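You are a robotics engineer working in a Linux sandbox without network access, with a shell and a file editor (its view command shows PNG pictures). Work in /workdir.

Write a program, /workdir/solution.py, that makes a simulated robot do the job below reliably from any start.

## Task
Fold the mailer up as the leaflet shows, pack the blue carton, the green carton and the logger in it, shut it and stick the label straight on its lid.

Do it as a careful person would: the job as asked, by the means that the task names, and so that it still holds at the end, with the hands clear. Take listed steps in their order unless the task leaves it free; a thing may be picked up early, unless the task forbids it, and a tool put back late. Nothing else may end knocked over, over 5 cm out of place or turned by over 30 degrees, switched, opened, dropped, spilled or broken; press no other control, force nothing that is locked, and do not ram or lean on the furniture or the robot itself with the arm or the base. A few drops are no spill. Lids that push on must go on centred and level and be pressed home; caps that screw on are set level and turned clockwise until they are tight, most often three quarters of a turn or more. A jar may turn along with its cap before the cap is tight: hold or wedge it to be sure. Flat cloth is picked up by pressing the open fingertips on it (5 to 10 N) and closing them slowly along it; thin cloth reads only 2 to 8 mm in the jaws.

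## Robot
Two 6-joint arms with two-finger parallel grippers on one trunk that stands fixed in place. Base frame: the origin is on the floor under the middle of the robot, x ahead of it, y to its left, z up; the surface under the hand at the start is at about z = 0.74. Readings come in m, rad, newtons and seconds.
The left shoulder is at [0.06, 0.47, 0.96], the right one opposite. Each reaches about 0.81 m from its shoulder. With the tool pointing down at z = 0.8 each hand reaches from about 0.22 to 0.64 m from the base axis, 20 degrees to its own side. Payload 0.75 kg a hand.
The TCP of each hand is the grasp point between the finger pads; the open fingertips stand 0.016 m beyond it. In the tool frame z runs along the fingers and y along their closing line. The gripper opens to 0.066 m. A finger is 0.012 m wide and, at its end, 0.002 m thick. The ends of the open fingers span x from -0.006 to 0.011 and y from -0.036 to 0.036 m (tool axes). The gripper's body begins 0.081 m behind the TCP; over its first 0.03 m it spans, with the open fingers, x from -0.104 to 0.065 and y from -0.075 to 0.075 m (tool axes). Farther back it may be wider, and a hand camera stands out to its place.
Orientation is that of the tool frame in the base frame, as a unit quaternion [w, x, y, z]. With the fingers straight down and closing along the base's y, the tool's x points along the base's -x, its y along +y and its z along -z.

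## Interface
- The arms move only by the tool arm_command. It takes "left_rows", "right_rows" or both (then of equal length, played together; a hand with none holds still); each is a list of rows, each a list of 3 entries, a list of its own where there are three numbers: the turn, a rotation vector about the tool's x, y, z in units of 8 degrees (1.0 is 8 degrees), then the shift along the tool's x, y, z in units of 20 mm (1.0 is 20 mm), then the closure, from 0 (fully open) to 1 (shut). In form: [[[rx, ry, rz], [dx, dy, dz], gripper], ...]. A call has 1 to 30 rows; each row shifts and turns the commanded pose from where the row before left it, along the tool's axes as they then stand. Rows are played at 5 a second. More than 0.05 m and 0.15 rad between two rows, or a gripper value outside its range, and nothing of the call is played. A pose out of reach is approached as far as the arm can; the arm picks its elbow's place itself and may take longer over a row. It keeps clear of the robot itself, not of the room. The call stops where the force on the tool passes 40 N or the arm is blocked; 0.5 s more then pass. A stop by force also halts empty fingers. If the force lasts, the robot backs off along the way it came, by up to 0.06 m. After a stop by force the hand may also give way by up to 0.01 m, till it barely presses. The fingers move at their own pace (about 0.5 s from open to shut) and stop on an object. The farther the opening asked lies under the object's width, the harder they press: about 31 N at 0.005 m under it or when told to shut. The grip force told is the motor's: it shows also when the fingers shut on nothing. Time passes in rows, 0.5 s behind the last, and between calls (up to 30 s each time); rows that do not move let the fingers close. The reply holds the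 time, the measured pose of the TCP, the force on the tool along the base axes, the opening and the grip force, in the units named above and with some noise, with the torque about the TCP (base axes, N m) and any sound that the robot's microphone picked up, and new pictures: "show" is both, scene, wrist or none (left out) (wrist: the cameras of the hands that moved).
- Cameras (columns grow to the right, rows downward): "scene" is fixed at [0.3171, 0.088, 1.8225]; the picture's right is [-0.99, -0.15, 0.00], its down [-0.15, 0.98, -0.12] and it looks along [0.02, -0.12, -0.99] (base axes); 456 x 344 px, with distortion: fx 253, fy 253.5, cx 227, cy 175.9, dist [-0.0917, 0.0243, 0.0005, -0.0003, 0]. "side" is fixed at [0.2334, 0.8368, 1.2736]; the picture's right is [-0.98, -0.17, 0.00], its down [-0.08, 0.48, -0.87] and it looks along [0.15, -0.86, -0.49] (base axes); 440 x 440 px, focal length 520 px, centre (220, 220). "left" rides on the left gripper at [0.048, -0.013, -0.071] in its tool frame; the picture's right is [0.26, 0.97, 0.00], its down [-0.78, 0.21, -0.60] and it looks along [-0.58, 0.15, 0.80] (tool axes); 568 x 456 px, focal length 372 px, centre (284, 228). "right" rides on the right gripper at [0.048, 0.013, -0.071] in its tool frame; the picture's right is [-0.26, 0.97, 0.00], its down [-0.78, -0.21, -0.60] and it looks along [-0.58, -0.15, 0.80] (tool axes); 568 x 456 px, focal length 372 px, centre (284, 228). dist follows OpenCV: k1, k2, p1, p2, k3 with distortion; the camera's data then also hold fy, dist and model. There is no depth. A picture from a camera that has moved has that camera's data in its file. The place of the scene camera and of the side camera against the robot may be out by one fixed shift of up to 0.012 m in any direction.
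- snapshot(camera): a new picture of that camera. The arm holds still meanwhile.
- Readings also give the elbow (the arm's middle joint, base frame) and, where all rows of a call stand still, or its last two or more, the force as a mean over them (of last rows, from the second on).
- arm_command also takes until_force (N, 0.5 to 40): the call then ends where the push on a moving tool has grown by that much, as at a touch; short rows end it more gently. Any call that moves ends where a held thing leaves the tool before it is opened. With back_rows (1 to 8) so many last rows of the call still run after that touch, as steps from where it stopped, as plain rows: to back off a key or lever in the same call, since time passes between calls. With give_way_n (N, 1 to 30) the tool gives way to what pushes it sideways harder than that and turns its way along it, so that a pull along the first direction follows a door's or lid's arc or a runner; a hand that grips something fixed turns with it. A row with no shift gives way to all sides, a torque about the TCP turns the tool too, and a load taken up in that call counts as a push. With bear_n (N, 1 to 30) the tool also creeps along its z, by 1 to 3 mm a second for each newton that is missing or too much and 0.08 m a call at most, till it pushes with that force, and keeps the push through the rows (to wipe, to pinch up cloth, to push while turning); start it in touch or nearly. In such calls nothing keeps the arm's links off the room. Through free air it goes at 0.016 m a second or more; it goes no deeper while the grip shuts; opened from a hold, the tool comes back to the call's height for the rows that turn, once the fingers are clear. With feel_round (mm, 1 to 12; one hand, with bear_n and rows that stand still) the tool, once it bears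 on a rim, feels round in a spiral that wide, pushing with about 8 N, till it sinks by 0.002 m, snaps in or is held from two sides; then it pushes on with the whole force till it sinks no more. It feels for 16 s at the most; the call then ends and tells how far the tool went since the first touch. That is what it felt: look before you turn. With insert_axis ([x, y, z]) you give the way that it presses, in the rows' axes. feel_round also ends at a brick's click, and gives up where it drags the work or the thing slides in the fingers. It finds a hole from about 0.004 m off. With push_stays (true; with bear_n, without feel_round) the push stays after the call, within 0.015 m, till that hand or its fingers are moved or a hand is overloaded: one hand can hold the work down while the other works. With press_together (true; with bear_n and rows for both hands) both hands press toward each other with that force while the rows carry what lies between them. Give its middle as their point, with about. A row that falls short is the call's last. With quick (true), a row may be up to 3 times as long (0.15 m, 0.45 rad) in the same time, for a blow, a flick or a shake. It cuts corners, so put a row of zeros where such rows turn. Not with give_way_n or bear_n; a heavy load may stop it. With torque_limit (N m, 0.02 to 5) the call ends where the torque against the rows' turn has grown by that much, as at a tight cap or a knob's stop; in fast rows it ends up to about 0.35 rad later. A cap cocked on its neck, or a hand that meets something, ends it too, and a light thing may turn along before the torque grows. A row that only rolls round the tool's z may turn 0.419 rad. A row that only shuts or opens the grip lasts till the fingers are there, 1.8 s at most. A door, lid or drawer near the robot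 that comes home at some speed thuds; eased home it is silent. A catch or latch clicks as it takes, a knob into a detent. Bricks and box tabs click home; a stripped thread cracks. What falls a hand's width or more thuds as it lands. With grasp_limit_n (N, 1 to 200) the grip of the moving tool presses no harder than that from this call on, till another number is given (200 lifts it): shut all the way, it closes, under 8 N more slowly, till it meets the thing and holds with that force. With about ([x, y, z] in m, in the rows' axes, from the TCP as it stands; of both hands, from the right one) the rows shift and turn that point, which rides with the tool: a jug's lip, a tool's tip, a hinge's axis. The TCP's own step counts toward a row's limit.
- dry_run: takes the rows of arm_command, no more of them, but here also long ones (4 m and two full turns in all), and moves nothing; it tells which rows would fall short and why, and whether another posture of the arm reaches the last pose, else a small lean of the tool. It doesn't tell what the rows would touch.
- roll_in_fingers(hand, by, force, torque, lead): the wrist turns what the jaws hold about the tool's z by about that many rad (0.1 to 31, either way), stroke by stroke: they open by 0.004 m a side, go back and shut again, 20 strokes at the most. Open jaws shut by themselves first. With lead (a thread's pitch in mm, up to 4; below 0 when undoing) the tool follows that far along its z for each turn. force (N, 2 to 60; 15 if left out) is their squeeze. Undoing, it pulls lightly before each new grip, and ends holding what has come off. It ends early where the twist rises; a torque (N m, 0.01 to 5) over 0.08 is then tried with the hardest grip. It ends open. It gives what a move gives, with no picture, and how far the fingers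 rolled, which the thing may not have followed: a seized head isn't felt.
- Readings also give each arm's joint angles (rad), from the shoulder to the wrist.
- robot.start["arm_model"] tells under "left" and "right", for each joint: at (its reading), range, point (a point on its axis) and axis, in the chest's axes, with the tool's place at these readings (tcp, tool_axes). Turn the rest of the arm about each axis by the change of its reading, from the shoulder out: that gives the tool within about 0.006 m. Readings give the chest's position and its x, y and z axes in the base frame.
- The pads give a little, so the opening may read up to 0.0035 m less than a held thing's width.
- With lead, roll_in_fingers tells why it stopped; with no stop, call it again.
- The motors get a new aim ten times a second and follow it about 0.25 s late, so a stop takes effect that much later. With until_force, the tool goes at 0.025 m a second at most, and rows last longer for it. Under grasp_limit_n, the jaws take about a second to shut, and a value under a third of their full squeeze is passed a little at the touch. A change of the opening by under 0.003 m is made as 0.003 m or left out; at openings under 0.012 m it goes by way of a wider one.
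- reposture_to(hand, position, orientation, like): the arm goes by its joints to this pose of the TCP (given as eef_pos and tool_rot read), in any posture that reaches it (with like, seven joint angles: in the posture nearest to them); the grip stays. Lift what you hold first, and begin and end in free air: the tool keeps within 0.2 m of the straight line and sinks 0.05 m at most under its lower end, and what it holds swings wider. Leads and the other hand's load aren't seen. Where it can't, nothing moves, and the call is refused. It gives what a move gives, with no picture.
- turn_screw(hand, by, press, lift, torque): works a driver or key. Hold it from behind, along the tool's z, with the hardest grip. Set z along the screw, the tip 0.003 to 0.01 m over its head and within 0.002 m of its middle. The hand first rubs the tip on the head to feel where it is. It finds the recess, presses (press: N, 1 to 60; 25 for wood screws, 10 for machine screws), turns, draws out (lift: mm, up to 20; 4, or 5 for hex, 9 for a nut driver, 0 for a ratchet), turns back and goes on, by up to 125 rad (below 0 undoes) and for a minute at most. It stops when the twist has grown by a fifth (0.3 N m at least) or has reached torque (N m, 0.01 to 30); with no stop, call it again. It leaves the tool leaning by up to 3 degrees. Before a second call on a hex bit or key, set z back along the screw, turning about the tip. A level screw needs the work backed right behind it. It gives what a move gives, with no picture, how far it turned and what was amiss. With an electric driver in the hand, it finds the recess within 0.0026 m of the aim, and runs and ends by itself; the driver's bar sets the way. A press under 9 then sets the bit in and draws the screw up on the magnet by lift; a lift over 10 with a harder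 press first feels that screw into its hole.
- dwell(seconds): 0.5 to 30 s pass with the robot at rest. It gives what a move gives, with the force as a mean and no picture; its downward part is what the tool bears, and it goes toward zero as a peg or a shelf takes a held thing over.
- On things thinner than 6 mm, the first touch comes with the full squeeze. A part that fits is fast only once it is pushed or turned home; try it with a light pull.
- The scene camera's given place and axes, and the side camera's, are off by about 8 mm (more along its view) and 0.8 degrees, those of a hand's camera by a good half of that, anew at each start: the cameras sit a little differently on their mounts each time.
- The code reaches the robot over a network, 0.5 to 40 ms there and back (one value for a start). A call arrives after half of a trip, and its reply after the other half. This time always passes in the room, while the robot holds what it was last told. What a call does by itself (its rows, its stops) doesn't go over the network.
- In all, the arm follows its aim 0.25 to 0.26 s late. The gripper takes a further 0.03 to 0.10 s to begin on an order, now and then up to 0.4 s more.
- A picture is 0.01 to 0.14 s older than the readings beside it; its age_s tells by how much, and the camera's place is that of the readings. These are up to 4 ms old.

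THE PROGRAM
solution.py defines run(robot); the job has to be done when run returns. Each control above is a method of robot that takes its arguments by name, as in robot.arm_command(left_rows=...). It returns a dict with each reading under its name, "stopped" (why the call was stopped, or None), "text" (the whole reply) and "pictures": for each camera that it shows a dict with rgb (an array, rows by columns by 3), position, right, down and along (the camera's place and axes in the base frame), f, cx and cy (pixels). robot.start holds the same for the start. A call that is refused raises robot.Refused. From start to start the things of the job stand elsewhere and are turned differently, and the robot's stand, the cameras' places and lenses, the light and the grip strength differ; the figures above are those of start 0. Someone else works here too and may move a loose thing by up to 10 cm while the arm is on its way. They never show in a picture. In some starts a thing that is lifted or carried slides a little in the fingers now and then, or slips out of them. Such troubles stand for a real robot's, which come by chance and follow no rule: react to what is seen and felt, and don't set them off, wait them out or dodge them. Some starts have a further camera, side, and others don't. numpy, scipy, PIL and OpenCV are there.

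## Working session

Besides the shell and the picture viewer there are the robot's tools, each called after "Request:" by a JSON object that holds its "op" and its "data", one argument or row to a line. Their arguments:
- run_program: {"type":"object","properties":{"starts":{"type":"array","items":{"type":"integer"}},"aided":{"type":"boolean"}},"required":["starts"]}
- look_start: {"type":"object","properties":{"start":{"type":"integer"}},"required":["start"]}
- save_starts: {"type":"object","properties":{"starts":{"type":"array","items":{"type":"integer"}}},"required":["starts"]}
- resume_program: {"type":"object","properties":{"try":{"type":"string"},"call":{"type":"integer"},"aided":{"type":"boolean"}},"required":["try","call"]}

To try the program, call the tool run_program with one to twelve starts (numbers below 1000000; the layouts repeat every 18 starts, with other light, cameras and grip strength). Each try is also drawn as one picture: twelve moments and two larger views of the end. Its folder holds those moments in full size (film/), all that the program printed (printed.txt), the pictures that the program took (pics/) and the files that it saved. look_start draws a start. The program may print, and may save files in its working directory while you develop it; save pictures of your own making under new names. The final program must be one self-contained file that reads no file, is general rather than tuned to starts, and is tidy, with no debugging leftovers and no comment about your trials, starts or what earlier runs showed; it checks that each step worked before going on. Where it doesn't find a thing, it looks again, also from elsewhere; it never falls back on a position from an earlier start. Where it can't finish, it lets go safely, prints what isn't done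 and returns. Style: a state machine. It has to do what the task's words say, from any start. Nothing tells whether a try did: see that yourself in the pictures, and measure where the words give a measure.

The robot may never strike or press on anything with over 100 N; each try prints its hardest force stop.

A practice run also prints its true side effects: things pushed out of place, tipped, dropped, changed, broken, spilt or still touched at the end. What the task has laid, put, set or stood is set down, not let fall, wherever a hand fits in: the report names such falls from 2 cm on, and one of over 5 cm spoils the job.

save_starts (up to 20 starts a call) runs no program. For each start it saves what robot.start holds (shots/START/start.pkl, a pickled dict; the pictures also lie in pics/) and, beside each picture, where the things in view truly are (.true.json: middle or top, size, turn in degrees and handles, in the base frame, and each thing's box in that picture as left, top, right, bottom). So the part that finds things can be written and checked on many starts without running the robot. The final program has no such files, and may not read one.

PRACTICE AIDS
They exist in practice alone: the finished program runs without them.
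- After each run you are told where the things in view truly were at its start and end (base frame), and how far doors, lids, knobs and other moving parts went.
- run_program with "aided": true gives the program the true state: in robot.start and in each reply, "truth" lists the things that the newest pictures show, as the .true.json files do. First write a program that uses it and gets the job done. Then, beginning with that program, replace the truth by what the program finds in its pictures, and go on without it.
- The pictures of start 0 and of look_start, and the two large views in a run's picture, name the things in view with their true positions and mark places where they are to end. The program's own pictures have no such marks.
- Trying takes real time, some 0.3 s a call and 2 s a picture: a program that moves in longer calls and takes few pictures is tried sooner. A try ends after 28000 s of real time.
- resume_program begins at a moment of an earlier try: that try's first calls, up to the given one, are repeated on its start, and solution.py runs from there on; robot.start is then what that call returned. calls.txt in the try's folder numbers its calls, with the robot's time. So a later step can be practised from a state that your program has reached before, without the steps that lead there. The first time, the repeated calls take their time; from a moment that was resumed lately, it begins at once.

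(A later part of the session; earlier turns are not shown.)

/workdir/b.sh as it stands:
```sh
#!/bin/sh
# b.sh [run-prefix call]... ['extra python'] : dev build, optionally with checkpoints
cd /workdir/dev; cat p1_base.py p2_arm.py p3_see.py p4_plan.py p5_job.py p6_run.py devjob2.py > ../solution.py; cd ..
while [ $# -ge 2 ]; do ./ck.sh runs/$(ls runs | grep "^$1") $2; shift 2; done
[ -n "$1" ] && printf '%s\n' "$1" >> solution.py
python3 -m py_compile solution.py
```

```bash
cd /workdir; ./b.sh 099_start89 71 099_start91 90 "UNTIL='raise the front wall'"; cat dev/p1_base.py dev/p2_arm.py
```

```text
import re
from collections import namedtuple
from functools import partial

import cv2
import numpy as np
from scipy.optimize import least_squares
from scipy.spatial.transform import Rotation

HANDS = ('left', 'right')
SIDE = {'left': 1, 'right': -1}
OTHER = {'left': 'right', 'right': 'left'}
X, Y, Z = np.eye(3)
DOWN = np.diag([-1.0, 1.0, -1.0])
TABLE = 0.74
CARD = 0.0028
OPEN = 0.066
TIP = 0.016
CELL = 0.005
FIRST_CELL = np.array([0.15, -0.6])

ITEMS = {'blue carton': (92, 44, 30), 'green carton': (82, 40, 20), 'logger': (70, 36, 18)}     # sizes in mm
BOARD = (130, 230, 8)
LABEL = (90, 60, 0.1)
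FEEDER, FEEDER_AT = (118, 120, 75), (38, 0, -37.5)     # its middle as seen from the label

Thing = namedtuple('Thing', 'p R')


class Setback(Exception):
    """An attempt at a step has to be broken off."""


class Trouble(Exception):
    """A step did not work and cannot be mended."""


# ---------------------------------------------------------------- geometry

def unit(v):
    v = np.asarray(v, float)
    return v / np.linalg.norm(v)


def from_rotvec(v):
    return cv2.Rodrigues(np.asarray(v, float))[0]


def to_rotvec(R):
    return Rotation.from_matrix(R).as_rotvec()


def from_quat(q):
    return Rotation.from_quat([q[1], q[2], q[3], q[0]]).as_matrix()


def rot(axis, degrees):
    return from_rotvec(unit(axis) * np.radians(degrees))


def frame(z, y):
    """Tool orientation with the fingers along z and the closing line as near to y as it can be."""
    z = unit(z)
    y = unit(np.asarray(y, float) - z * np.dot(y, z))
    return np.column_stack([np.cross(y, z), y, z])


def wrap(degrees, period=360.0):
    return (degrees + period / 2) % period - period / 2


def mm(*values):
    return np.array(values, float) / 1000


def cos_sin(degrees):
    return np.cos(np.radians(degrees)), np.sin(np.radians(degrees))


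def origin(place):
    """The point on the table under a place, which is (x, y, yaw in degrees)."""
    return np.array([place[0], place[1], TABLE])


def apart(a, b):
    """How far the mailer's walls move between two places."""
    return np.hypot(*(a - b)[:2]) + 0.1 * np.radians(abs(a[2] - b[2]))


def sample(image, pixels, outside=None, interpolation=cv2.INTER_LINEAR):
    shape = pixels.shape[:-1]
    grid = pixels.reshape(-1, shape[-1], 2).astype(np.float32)
    border = dict(borderMode=cv2.BORDER_REPLICATE) if outside is None else dict(borderValue=outside)
    return cv2.remap(image, grid[..., 0], grid[..., 1], interpolation, **border).reshape(*shape, *image.shape[2:])


# ---------------------------------------------------------------- the blank

def make_blank():
    """Each panel's parent, a point and the axis of its crease, and its outline on the flat blank.

    The mailer's frame has u toward the lid, v to the left and its origin under the middle of the floor.
    """
    def mirrored(half):
        return half + [(u, -v) for u, v in reversed(half)]

    panels = {
        'floor': (None, (0, 0), (0, 1), mirrored([(-54, 95.8), (54, 95.8)])),
        'front': ('floor', (-54, 0), (0, 1),
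                  mirrored([(-54, 92.4), (-108.8, 92.4), (-108.8, 12), (-101, 8.5), (-98, 3)])),
        'back': ('floor', (54, 0), (0, -1), mirrored([(54, 92.4), (108.9, 92.4)])),
        'lid': ('back', (108.9, 0), (0, -1), mirrored([(108.9, 84.4), (214.3, 84.4)])),
        'tuck': ('lid', (214.3, 0), (0, -1),
                 mirrored([(214.3, 80), (240, 80), (249, 78), (256, 73), (261, 66), (263, 58)]))}
    ear = [(56.8, 92.4), (56.8, 138), (61, 142), (91, 142), (105.3, 118), (107, 92.4)]
    wing = [(112, 84.4), (114, 93), (121, 104), (137, 119), (156.5, 130), (191, 130), (207, 84.4)]
    inner = [(51, 157.4), (48.5, 210.6), (38, 210.6), (36.5, 213.4), (20, 213.4), (18.5, 210.6)]
    for side, s in SIDE.items():
        for name, parent, v, outline in (
                ('back ear', 'back', 92.4, ear),
                ('front ear', 'front', 92.4, [(-u, v) for u, v in ear]),
                ('wing', 'lid', 84.4, wing),
                ('outer', 'floor', 95.8, [(-55, 95.8), (55, 95.8), (55, 150.8), (-55, 150.8)]),
                ('top', side + ' outer', 150.8, [(-51, 150.8), (51, 150.8), (51, 157.4), (-51, 157.4)]),
                ('inner', side + ' top', 157.4, inner + [(-u, v) for u, v in reversed(inner)])):
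            panels[side + ' ' + name] = (parent, (0, s * v), (s, 0), [(u, s * v) for u, v in outline])
    half = CARD * 500
    return {name: (parent, mm(*point, half), np.array([*axis, 0.0]), np.array([mm(u, v, half) for u, v in outline]))
            for name, (parent, point, axis, outline) in panels.items()}


BLANK = make_blank()


def panel_poses(angles):
    """Turn and shift that take each panel from the flat blank to its place, for crease angles in degrees."""
    poses = {'floor': (np.eye(3), np.zeros(3))}
    for name, (parent, point, axis, _) in BLANK.items():
        if parent:
            R, t = poses[parent]
            fold = from_rotvec(axis * np.radians(angles.get(name, 0.0)))
            poses[name] = (R @ fold, t + R @ (point - fold @ point))
    return poses


def rolled(angles, hand):
    return angles[hand + ' outer'] > 80 and angles[hand + ' top'] + angles[hand + ' inner'] > 165


def owner(points):
    """The number of the panel that covers each point of the flat blank, or -1."""
    return sample(OWNERS, (points[..., None, :2] + 0.3) * 2000, -1, cv2.INTER_NEAREST)[..., 0]


def make_edges(step=0.005):
    """A map of the flat blank, and points round each panel: its number, place, outward direction, and whether it is a cut."""
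    owners, edges = np.full((1200, 1200), -1, np.float32), []
    for k, (_, _, _, outline) in enumerate(BLANK.values()):
        cv2.fillPoly(owners, [np.round((outline[:, :2] + 0.3) * 2000).astype(np.int32)], k)
        ahead = np.roll(outline, -1, 0)
        sense = np.sign(np.cross(outline, ahead)[:, 2].sum())
        for a, b in zip(outline, ahead):
            count = max(1, round(np.linalg.norm(b - a) / step))
            edges += [(k, a + (b - a) * (i + 0.5) / count, np.cross(unit(b - a), Z) * sense) for i in range(count)]
    return owners, *map(np.array, zip(*edges))


OWNERS, EDGE_PANELS, EDGE_POINTS, EDGE_OUTWARD = make_edges()
EDGE_CUT = owner(EDGE_POINTS + 0.0009 * EDGE_OUTWARD) < 0


def folded(angles, panels=EDGE_PANELS, points=EDGE_POINTS):
    """Where points of the flat blank are on the folded mailer."""
    R, t = map(np.array, zip(*panel_poses(angles).values()))
    return (R[panels] @ points[..., None])[..., 0] + t[panels]


# ---------------------------------------------------------------- the arms

JOINTS = [0, 1, 3, 4, 5, 6]
FRICTION = mm(2.2, 1.5, 7.2, 1.8, 2.8, 1.8)     # rad by which a joint trails its command
LOADED = mm(0.0, 1.65, 0.0, 0.0, 0.0, 0.0)      # more of that for each N m of the arm's weight
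SAG = mm(0.0, 2.2, 2.0, 4.0, 2.5, 1.0)          # rad by which a joint yields to each N m of that weight
STIFFNESS = np.array([80.0, 250, 200, 70, 60, 12])     # N m for each rad
PLAY = np.radians([0.03, 0.03, 0.03, 0.12, 0.12, 0.2])     # what the calibration leaves unexplained
NO_PUSH = np.zeros(3)

Pose = namedtuple('Pose', 'p R opening push', defaults=[NO_PUSH])


class Arm:
    """Kinematics of one arm, its calibration, and an estimate of the command that it holds."""

    def __init__(self, start, hand):
        model, chest = start['arm_model'][hand], np.array(start['chest position'])
        self.hand = hand
        self.at = np.array(model['at'])[JOINTS]
        self.range = np.array(model['range'])[JOINTS]
        self.points = np.array(model['point'])[JOINTS] + chest
        self.axes = np.array([unit(model['axis'][i]) for i in JOINTS])
        self.tcp = np.array(model['tcp']) + chest
        self.tool = Rotation.from_matrix(np.array(model['tool_axes']).T).as_matrix()
        self.offset, self.shift = np.zeros(6), np.zeros(3)
        along = unit([-0.578, SIDE[hand] * 0.153, 0.8016])
        right = unit(np.cross(along, Z))
        self.mount = (np.column_stack([right, np.cross(along, right), along]), mm(48, -SIDE[hand] * 12.7, -72))
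        self.read(start)
        self.restart()
        self.opening = self.width

    def chain(self, q):
        R, t, points, axes = np.eye(3), np.zeros(3), [], []
        for point, axis, angle in zip(self.points, self.axes, q - self.at):
            points.append(R @ point + t)
            axes.append(R @ axis)
            turn = from_rotvec(axis * angle)
            t = t + R @ (point - turn @ point)
            R = R @ turn
        return R @ self.tcp + t, R @ self.tool, np.array(points), np.array(axes)

    def solve(self, p, R, q):
        """Joint angles near q that give the pose, and by how much they miss it."""
        for _ in range(60):
            p0, R0, points, axes = self.chain(q)
            error = np.r_[p - p0, 0.2 * to_rotvec(R @ R0.T)]
            if np.linalg.norm(error) < 2e-5:
                break
            J = np.vstack([np.cross(axes, p0 - points).T, 0.2 * axes.T])
            step = J.T @ np.linalg.solve(J @ J.T + 1e-5 * np.eye(6), error)
            q = np.clip(q + step * min(1.0, 0.3 / np.abs(step).max()), self.range[:, 0], self.range[:, 1])
        return q, np.linalg.norm(error)

    def posture(self, p, R):
        """Joint angles, elbow up, for any number of poses, and the distance from the shoulder to the wrist."""
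        upper, lower, hand = 0.3059, 0.3, 0.2
        reach = p - hand * R[..., 2] - self.points[1]
        span = np.linalg.norm(reach, axis=-1)
        level = np.hypot(reach[..., 0], reach[..., 1])
        out = reach * [1, 1, 0] / level[..., None]
        rise = np.arctan2(reach[..., 2], level) + np.arccos(np.clip((upper ** 2 + span ** 2 - lower ** 2) / (2 * upper * span), -1, 1))
        bend = np.arccos(np.clip((span ** 2 - upper ** 2 - lower ** 2) / (2 * upper * lower), -1, 1))
        forearm = out * np.cos(rise - bend)[..., None] + Z * np.sin(rise - bend)[..., None]
        axis = np.cross(forearm, R[..., 2])

        def turn(a, b, about):
            return -SIDE[self.hand] * np.arctan2((np.cross(a, b) * about).sum(-1), (a * b).sum(-1))

        return np.stack([turn(X, out, Z), 1.3734 - rise, bend + 0.1974, turn(np.cross(Z, out), axis, forearm),
                         np.arccos((forearm * R[..., 2]).sum(-1)), turn(axis, R[..., 1], R[..., 2])], -1), span

    def strain(self, p, R):
        """How near poses are to what the arm can do: under 0 is at ease, 1 is at a limit."""
        q, span = self.posture(p, R)
        return np.max([(span - 0.568) / 0.022, (0.19 - span) / 0.04, (0.42 - q[..., 4]) / 0.16, (q[..., 4] - 2.0) / 0.15,
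                       (np.abs(q[..., 3]) - 2.5) / 0.35, (np.abs(q[..., 5]) - 2.75) / 0.2], 0)

    def raised(self, p, R, height):
        """The position lifted to the height, and drawn toward the shoulder as far as that takes."""
        p = np.array([p[0], p[1], max(p[2], height)])
        while self.posture(p, R)[1] > 0.58:
            p -= 0.003 * unit((p - 0.2 * R[:, 2] - self.points[1]) * [1, 1, 0])
        return p

    def softness(self, q):
        """How far each joint sags, and how far it trails."""
        p, R, points, axes = self.chain(q)
        weights = ((1, 7.8, (points[1] + 2 * points[2]) / 3), (2, 7.4, (points[2] + points[4]) / 2),
                   (5, 8.8, 0.6 * points[4] + 0.4 * p - 0.01 * R[:, 0]))
        load = sum(w * np.cross(axes, c - points)[:, 2] * (np.arange(6) <= last) for last, w, c in weights)
        return SAG * load, FRICTION + LOADED * np.abs(load)

    def restart(self):
        """After a stop, the command lies where the arm is."""
        self.aim, self.wound, self.command = self.q, self.q, self.q + self.softness(self.q)[0]
        self.lean, self.push, self.trust, self.planted = np.zeros(6), NO_PUSH, 0, False

    def read(self, reply):
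        hand = self.hand
        self.q = self.solve(reply[hand + '_eef_pos'] + self.shift, from_quat(reply[hand + '_tool_rot']),
                            np.array(reply[hand + '_joint angles'])[JOINTS])[0]
        self.width = reply[hand + '_gripper_width']
        self.force = np.array(reply[hand + '_wrist_force'])

    def adjust(self, offset, shift, mount):
        """Take over a calibration: the joints' offsets, a shift of the whole arm and the camera's mount."""
        self.offset, self.mount = offset, mount
        self.shift, self.points, self.tcp = self.shift + shift, self.points + shift, self.tcp + shift

    def pose(self):
        """Where the tool truly is."""
        return self.chain(self.q + self.offset)[:2]

    def aimed(self):
        """Where the tool was last sent."""
        return self.chain(self.aim + self.offset)[:2]

    def burden(self):
        """The force that the tool exerts beyond its planned push, to judge by how far it lags."""
        p, R, points, axes = self.chain(self.aim + self.offset)
        J = np.cross(axes, p + TIP * R[:, 2] - points).T
        return np.linalg.solve(J / STIFFNESS @ J.T, J @ (self.aim - self.q))

    def camera(self, q):
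        p, R = self.chain(q + self.offset)[:2]
        return R @ self.mount[0], p + R @ self.mount[1]

    def settle(self, before):
        """After a move through free air, the joints' friction tells where the command must lie."""
        sag, friction = self.softness(self.q)
        self.trust += 1
        lag = self.command - sag - self.q
        sliding = (np.abs(self.q - before) > 0.002) & (np.abs(self.lean) > 0.9)
        lag += max(0.3, 1 / self.trust) * (np.where(sliding, self.lean * friction, np.clip(lag, -friction, friction)) - lag)
        self.command = self.q + sag + lag

    def rows(self, poses):
        """Rows that take the true tool through the poses, led ahead by the joints' friction, sag and push."""
        q, wound, lean, command, rows, plan = self.aim, self.wound, self.lean, self.command, [], []
        p0, R0 = self.chain(command)[:2]
        for p, R, opening, push in poses:
            q, miss = self.solve(p, R, q + self.offset)
            if miss > 0.002:
                raise Setback(f'the {self.hand} hand cannot reach {np.round(p, 3)}')
            points, axes = self.chain(q)[2:]
            q = q - self.offset
            goal = q + np.cross(axes, p + TIP * R[:, 2] - points) @ push / STIFFNESS
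            wound, lean = goal, lean if self.planted else np.clip(lean + (goal - wound) / 0.0008, -1, 1)
            sag, friction = self.softness(q)
            ahead = wound + lean * friction + sag
            p1, R1 = self.chain(ahead)[:2]
            excess = max(1.0, np.linalg.norm(p1 - p0) / 0.046, np.linalg.norm(to_rotvec(R0.T @ R1)) / 0.14)
            command = command + (ahead - command) / excess
            p1, R1 = self.chain(command)[:2]
            rows.append([(to_rotvec(R0.T @ R1) / np.radians(8)).tolist(), (R0.T @ (p1 - p0) / 0.02).tolist(),
                         float(np.clip(1 - opening / OPEN, 0, 1))])
            plan.append((q, wound, command, lean, push))
            p0, R0 = p1, R1
        return rows, plan


class Body:
    """Both arms and the cameras."""

    def __init__(self, robot):
        self.robot = robot
        self.arms = {hand: Arm(robot.start, hand) for hand in HANDS}
        self.fixed = {name: camera_pose(picture) for name, picture in robot.start['pictures'].items()
                      if name not in HANDS}
        self.reply, self.clicks = robot.start, 0
        self.loads = {}     # for a hand that carries something, the pose in which it took it

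    def listen(self, reply):
        self.clicks += sum(line.count('click') for line in reply.get('text', '').splitlines() if line.startswith('heard'))
        return reply

    def take(self, reply):
        self.reply = self.listen(reply)
        for arm in self.arms.values():
            arm.read(reply)

    def move(self, ways, step=0.025, turn=0.11, touching=False, rest=0, **options):
        """Take the hands, in step, through their waypoints: position, orientation, opening and, if any, push."""
        poses = {hand: [] for hand in ways}
        now = {hand: (*self.arms[hand].aimed(), self.arms[hand].opening, self.arms[hand].push) for hand in ways}
        for k in range(max(len(way) for way in ways.values())):
            goal = {hand: [a if b is None else b for a, b in zip(now[hand], (*way[min(k, len(way) - 1)], NO_PUSH))]
                    for hand, way in ways.items()}
            turns = {hand: to_rotvec(goal[hand][1] @ now[hand][1].T) for hand in ways}
            count = max(1, *(int(np.ceil(max(np.linalg.norm(goal[hand][0] - now[hand][0]) / step,
                                             np.linalg.norm(goal[hand][3] - now[hand][3]) / 4,
                                             np.linalg.norm(turns[hand]) / turn) - 0.1)) for hand in ways))
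            for hand in ways:
                (p0, R0, w0, f0), (p1, _, w1, f1) = now[hand], goal[hand]
                poses[hand] += [(p0 + (p1 - p0) * t, from_rotvec(turns[hand] * t) @ R0, w0 + (w1 - w0) * t, f0 + (f1 - f0) * t)
                                for t in np.arange(1, count + 1) / count]
            now = goal
        return self.play({hand: way + way[-1:] * rest for hand, way in poses.items()}, touching, options)

    def travel(self, goals, height):
        """Take the hands up to the height, over to their goals by the joints, and down."""
        ways = {}
        for hand, goal in goals.items():
            arm = self.arms[hand]
            p, R = arm.aimed()
            start = arm.solve(arm.raised(p, R, height), R, arm.aim + arm.offset)[0]
            above = arm.raised(goal.p, goal.R, height)
            end = arm.solve(above, goal.R, arm.posture(above, goal.R)[0])[0]
            way = [arm.chain(start + (end - start) * t)[:2] for t in np.linspace(0, 1, 9)]
            ways[hand] = [Pose(arm.raised(p, R, height - 0.01), R, arm.opening if k == 0 else goal.opening)
                          for k, (p, R) in enumerate(way)] + [goal]
        return self.move(ways, step=0.03, turn=0.12)

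    def play(self, poses, touching, options):
        """Send one row for each pose; go on where a call only ended because a flap gave way between the jaws."""
        while poses:
            plans = {hand: self.arms[hand].rows(way[:30]) for hand, way in poses.items()}
            before = {hand: self.arms[hand].q for hand in poses}
            try:
                self.take(self.robot.arm_command(**{hand + '_rows': plan[0] for hand, plan in plans.items()}, show='none', **options))
            except self.robot.Refused as refusal:
                raise Setback(f'a move was refused: {refusal}')
            stopped = self.reply['stopped']
            done = min(30, *(len(way) for way in poses.values()))
            gave = re.search(r'row (\d+).*held thing left', self.reply['text']) if touching or not self.loads else None
            if gave:
                done = min(done, int(gave[1]))
            for hand, way in poses.items():
                arm = self.arms[hand]
                arm.aim, arm.wound, arm.command, arm.lean, arm.push = plans[hand][1][done - 1]
                arm.last, arm.opening = way[done - 1], way[done - 1][2]
            if stopped or 'out of reach' in self.reply['text']:
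                pressing = {hand: [arm.last] * 2 for hand, arm in self.arms.items() if arm.planted}
                for hand in HANDS if stopped else poses:
                    self.arms[hand].restart()
                if not gave or (pressing and not self.play(pressing, False, {})):
                    return False
                for hand in pressing:
                    self.arms[hand].planted = True
                done -= done > 1
            elif not touching and done == max(len(way) for way in poses.values()):
                for hand in poses:
                    if not self.arms[hand].push.any():
                        self.arms[hand].settle(before[hand])
            poses = {hand: way[done:] for hand, way in poses.items() if way[done:]}
        return True

    def look(self, name):
        """A new picture, with the camera's calibrated pose."""
        picture = prepare(self.listen(self.robot.snapshot(camera=name))['pictures'][name])
        picture['name'] = name
        if name in HANDS:
            picture['q'] = self.arms[name].q
        picture['pose'] = self.arms[name].camera(picture['q']) if name in HANDS else self.fixed[name]
        return picture
```

Request:
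{"op": "resume_program", "data": {
  "try": "099_start89",
  "call": 71,
  "aided": true
}}

```text
start 89: the program ran to its end; ended at 184 s after 36 calls; force stops 0; side effects: none; picture: runs/100_start89/film.png
truly, at the start (base frame, m): mailer middle [0.34, 0.048, 0.741], turned -90.0 degrees; blue carton middle [0.439, 0.474, 0.763], turned -26.0 degrees; mailer inside top [0.344, 0.048, 0.743], turned -90.0 degrees; green carton middle [0.406, 0.407, 0.758], turned -26.0 degrees; logger middle [0.374, 0.342, 0.757], turned -26.0 degrees; label middle [0.359, -0.316, 0.815], turned -83.0 degrees; mailer right front ear middle [0.26, -0.068, 0.741], turned to -0.0 degrees (shut 90.0, open 0.0); mailer front wall middle [0.258, 0.048, 0.741], turned to -0.0 degrees (shut 90.0, open 0.0); mailer right outer wall middle [0.34, -0.075, 0.741], turned to -0.0 degrees (shut 90.0, open 0.0); mailer right wall top middle [0.34, -0.106, 0.741], turned to 0.0 degrees (shut 90.0, open 0.0); sample board middle [0.406, 0.407, 0.744], turned -26.0 degrees; mailer right inner wall middle [0.34, -0.136, 0.741], turned to 0.0 degrees (shut 90.0, open 0.0); mailer right back ear middle [0.42, -0.067, 0.741], turned to 0.0 degrees (shut 90.0, open 0.0); mailer back wall middle [0.421, 0.049, 0.741], turned to -0.0 degrees (shut 90.0, open 0.0); mailer left front ear middle [0.259, 0.164, 0.741], turned to -0.0 degrees (shut 90.0, open 0.0); mailer left outer wall middle [0.339, 0.172, 0.741], turned to -0.0 degrees (shut 90.0, open 0.0)
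truly, at the end (base frame, m): mailer middle [0.399, 0.036, 0.742], turned -90.0 degrees; blue carton middle [0.439, 0.474, 0.763], turned -26.0 degrees; mailer inside top [0.403, 0.036, 0.743], turned -90.0 degrees; green carton middle [0.406, 0.407, 0.758], turned -26.0 degrees; logger middle [0.374, 0.342, 0.757], turned -26.0 degrees; label middle [0.359, -0.316, 0.815], turned -83.0 degrees; mailer left inner wall middle [0.4, 0.22, 0.749], turned to 14.8 degrees (shut 90.0, open 0.0); mailer left front ear middle [0.321, 0.153, 0.75], turned to 0.1 degrees (shut 90.0, open 0.0); mailer left wall top middle [0.4, 0.191, 0.742], turned to 0.8 degrees (shut 90.0, open 0.0); mailer right inner wall middle [0.398, -0.147, 0.749], turned to 14.3 degrees (shut 90.0, open 0.0); mailer right front ear middle [0.319, -0.079, 0.75], turned to 0.1 degrees (shut 90.0, open 0.0); mailer left outer wall middle [0.399, 0.16, 0.742], turned to 0.1 degrees (shut 90.0, open 0.0); mailer right wall top middle [0.398, -0.118, 0.742], turned to 0.4 degrees (shut 90.0, open 0.0); label feeder middle [0.396, -0.311, 0.777], turned -83.0 degrees; mailer right outer wall middle [0.398, -0.087, 0.742], turned to 0.2 degrees (shut 90.0, open 0.0); mailer left back ear middle [0.479, 0.152, 0.742], turned to 0.2 degrees (shut 90.0, open 0.0)
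truly, parts that move: mailer right front ear turns from 90 (shut) to 0 (open) degrees: -0 at the start, -0 to 0.1 on the way, 0.1 at the end; mailer front wall turns from 90 (shut) to 0 (open) degrees: -0 at the start, -0 to 40.6 on the way, 18.5 at the end; mailer right outer wall turns from 90 (shut) to 0 (open) degrees: -0 at the start, -0.2 to 0.2 on the way, 0.2 at the end; mailer right wall top turns from 90 (shut) to 0 (open) degrees: 0 at the start, 0 to 7.2 on the way, 0.4 at the end; mailer right inner wall turns from 90 (shut) to 0 (open) degrees: 0 at the start, 0 to 34.6 on the way, 14.3 at the end; mailer right back ear turns from 90 (shut) to 0 (open) degrees: 0 at the start, 0 to 0.1 on the way, 0.1 at the end; mailer back wall turns from 90 (shut) to 0 (open) degrees: -0 at the start, -0 to 0.2 on the way, -0 at the end; mailer left front ear turns from 90 (shut) to 0 (open) degrees: -0 at the start, -0 to 0.1 on the way, 0.1 at the end
  by left
  [107] front=18(18) | [399.   39.8  -0.1] [-0.   0.8 -0.1] 
undone [] calls 107 real 75 s
```

Request:
{"op": "resume_program", "data": {
  "try": "099_start91",
  "call": 90,
  "aided": true
}}

```text
start 91: the program ran to its end; ended at 207 s after 36 calls; force stops 0; side effects: none; picture: runs/101_start91/film.png
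truly, at the start (base frame, m): mailer middle [0.327, 0.029, 0.741], turned -128.0 degrees; blue carton middle [0.304, 0.342, 0.763], turned 98.0 degrees; mailer inside top [0.33, 0.026, 0.743], turned -128.0 degrees; green carton middle [0.378, 0.353, 0.758], turned 98.0 degrees; logger middle [0.449, 0.364, 0.757], turned 98.0 degrees; label middle [0.306, -0.38, 0.815], turned -72.0 degrees; mailer right outer wall middle [0.25, -0.068, 0.741], turned to -0.0 degrees (shut 90.0, open 0.0); mailer front wall middle [0.263, 0.079, 0.741], turned to 0.0 degrees (shut 90.0, open 0.0); mailer right front ear middle [0.192, -0.012, 0.741], turned to -0.0 degrees (shut 90.0, open 0.0); mailer right wall top middle [0.231, -0.092, 0.741], turned to 0.0 degrees (shut 90.0, open 0.0); mailer back wall middle [0.391, -0.022, 0.741], turned to -0.0 degrees (shut 90.0, open 0.0); mailer right back ear middle [0.317, -0.112, 0.741], turned to 0.0 degrees (shut 90.0, open 0.0); mailer right inner wall middle [0.212, -0.116, 0.741], turned to 0.0 degrees (shut 90.0, open 0.0); mailer left outer wall middle [0.403, 0.125, 0.741], turned to -0.0 degrees (shut 90.0, open 0.0); mailer right lid wing middle [0.389, -0.154, 0.741], turned to 0.0 degrees (shut 90.0, open 0.0); mailer lid middle [0.453, -0.072, 0.741], turned to -0.0 degrees (shut 90.0, open 0.0)
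truly, at the end (base frame, m): mailer middle [0.391, 0.002, 0.742], turned -89.0 degrees; blue carton middle [0.304, 0.342, 0.763], turned 98.0 degrees; mailer inside top [0.395, 0.002, 0.743], turned -89.0 degrees; green carton middle [0.378, 0.353, 0.758], turned 98.0 degrees; logger middle [0.449, 0.364, 0.757], turned 98.0 degrees; label middle [0.306, -0.38, 0.815], turned -72.0 degrees; mailer left inner wall middle [0.387, 0.185, 0.749], turned to 15.2 degrees (shut 90.0, open 0.0); mailer left front ear middle [0.31, 0.116, 0.751], turned to 0.1 degrees (shut 90.0, open 0.0); mailer right front ear middle [0.315, -0.116, 0.751], turned to 0.2 degrees (shut 90.0, open 0.0); mailer right inner wall middle [0.395, -0.182, 0.749], turned to 15.5 degrees (shut 90.0, open 0.0); mailer left wall top middle [0.388, 0.156, 0.742], turned to 0.4 degrees (shut 90.0, open 0.0); mailer right wall top middle [0.395, -0.153, 0.742], turned to 0.8 degrees (shut 90.0, open 0.0); mailer left outer wall middle [0.388, 0.125, 0.742], turned to 0.3 degrees (shut 90.0, open 0.0); mailer right outer wall middle [0.394, -0.122, 0.742], turned to 0.1 degrees (shut 90.0, open 0.0); label feeder middle [0.342, -0.368, 0.777], turned -72.0 degrees; sample board middle [0.378, 0.353, 0.744], turned 98.0 degrees
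truly, parts that move: mailer right outer wall turns from 90 (shut) to 0 (open) degrees: -0 at the start, -0.2 to 0.3 on the way, 0.1 at the end; mailer front wall turns from 90 (shut) to 0 (open) degrees: 0 at the start, 0 to 43.3 on the way, 20.5 at the end; mailer right front ear turns from 90 (shut) to 0 (open) degrees: -0 at the start, -0 to 0.2 on the way, 0.2 at the end; mailer right wall top turns from 90 (shut) to 0 (open) degrees: 0 at the start, 0 to 6.7 on the way, 0.8 at the end; mailer back wall turns from 90 (shut) to 0 (open) degrees: -0 at the start, -0 to 0.2 on the way, -0 at the end; mailer right back ear turns from 90 (shut) to 0 (open) degrees: 0 at the start, 0 to 0.7 on the way, 0.6 at the end; mailer right inner wall turns from 90 (shut) to 0 (open) degrees: 0 at the start, 0 to 36.6 on the way, 15.5 at the end; mailer left outer wall turns from 90 (shut) to 0 (open) degrees: -0 at the start, -0.2 to 0.8 on the way, 0.3 at the end
  by left
  [126] front=19(20) | [392.5   1.8   1. ] [ 0.1 -0.3  0. ] 
undone [] calls 126 real 66 s
```

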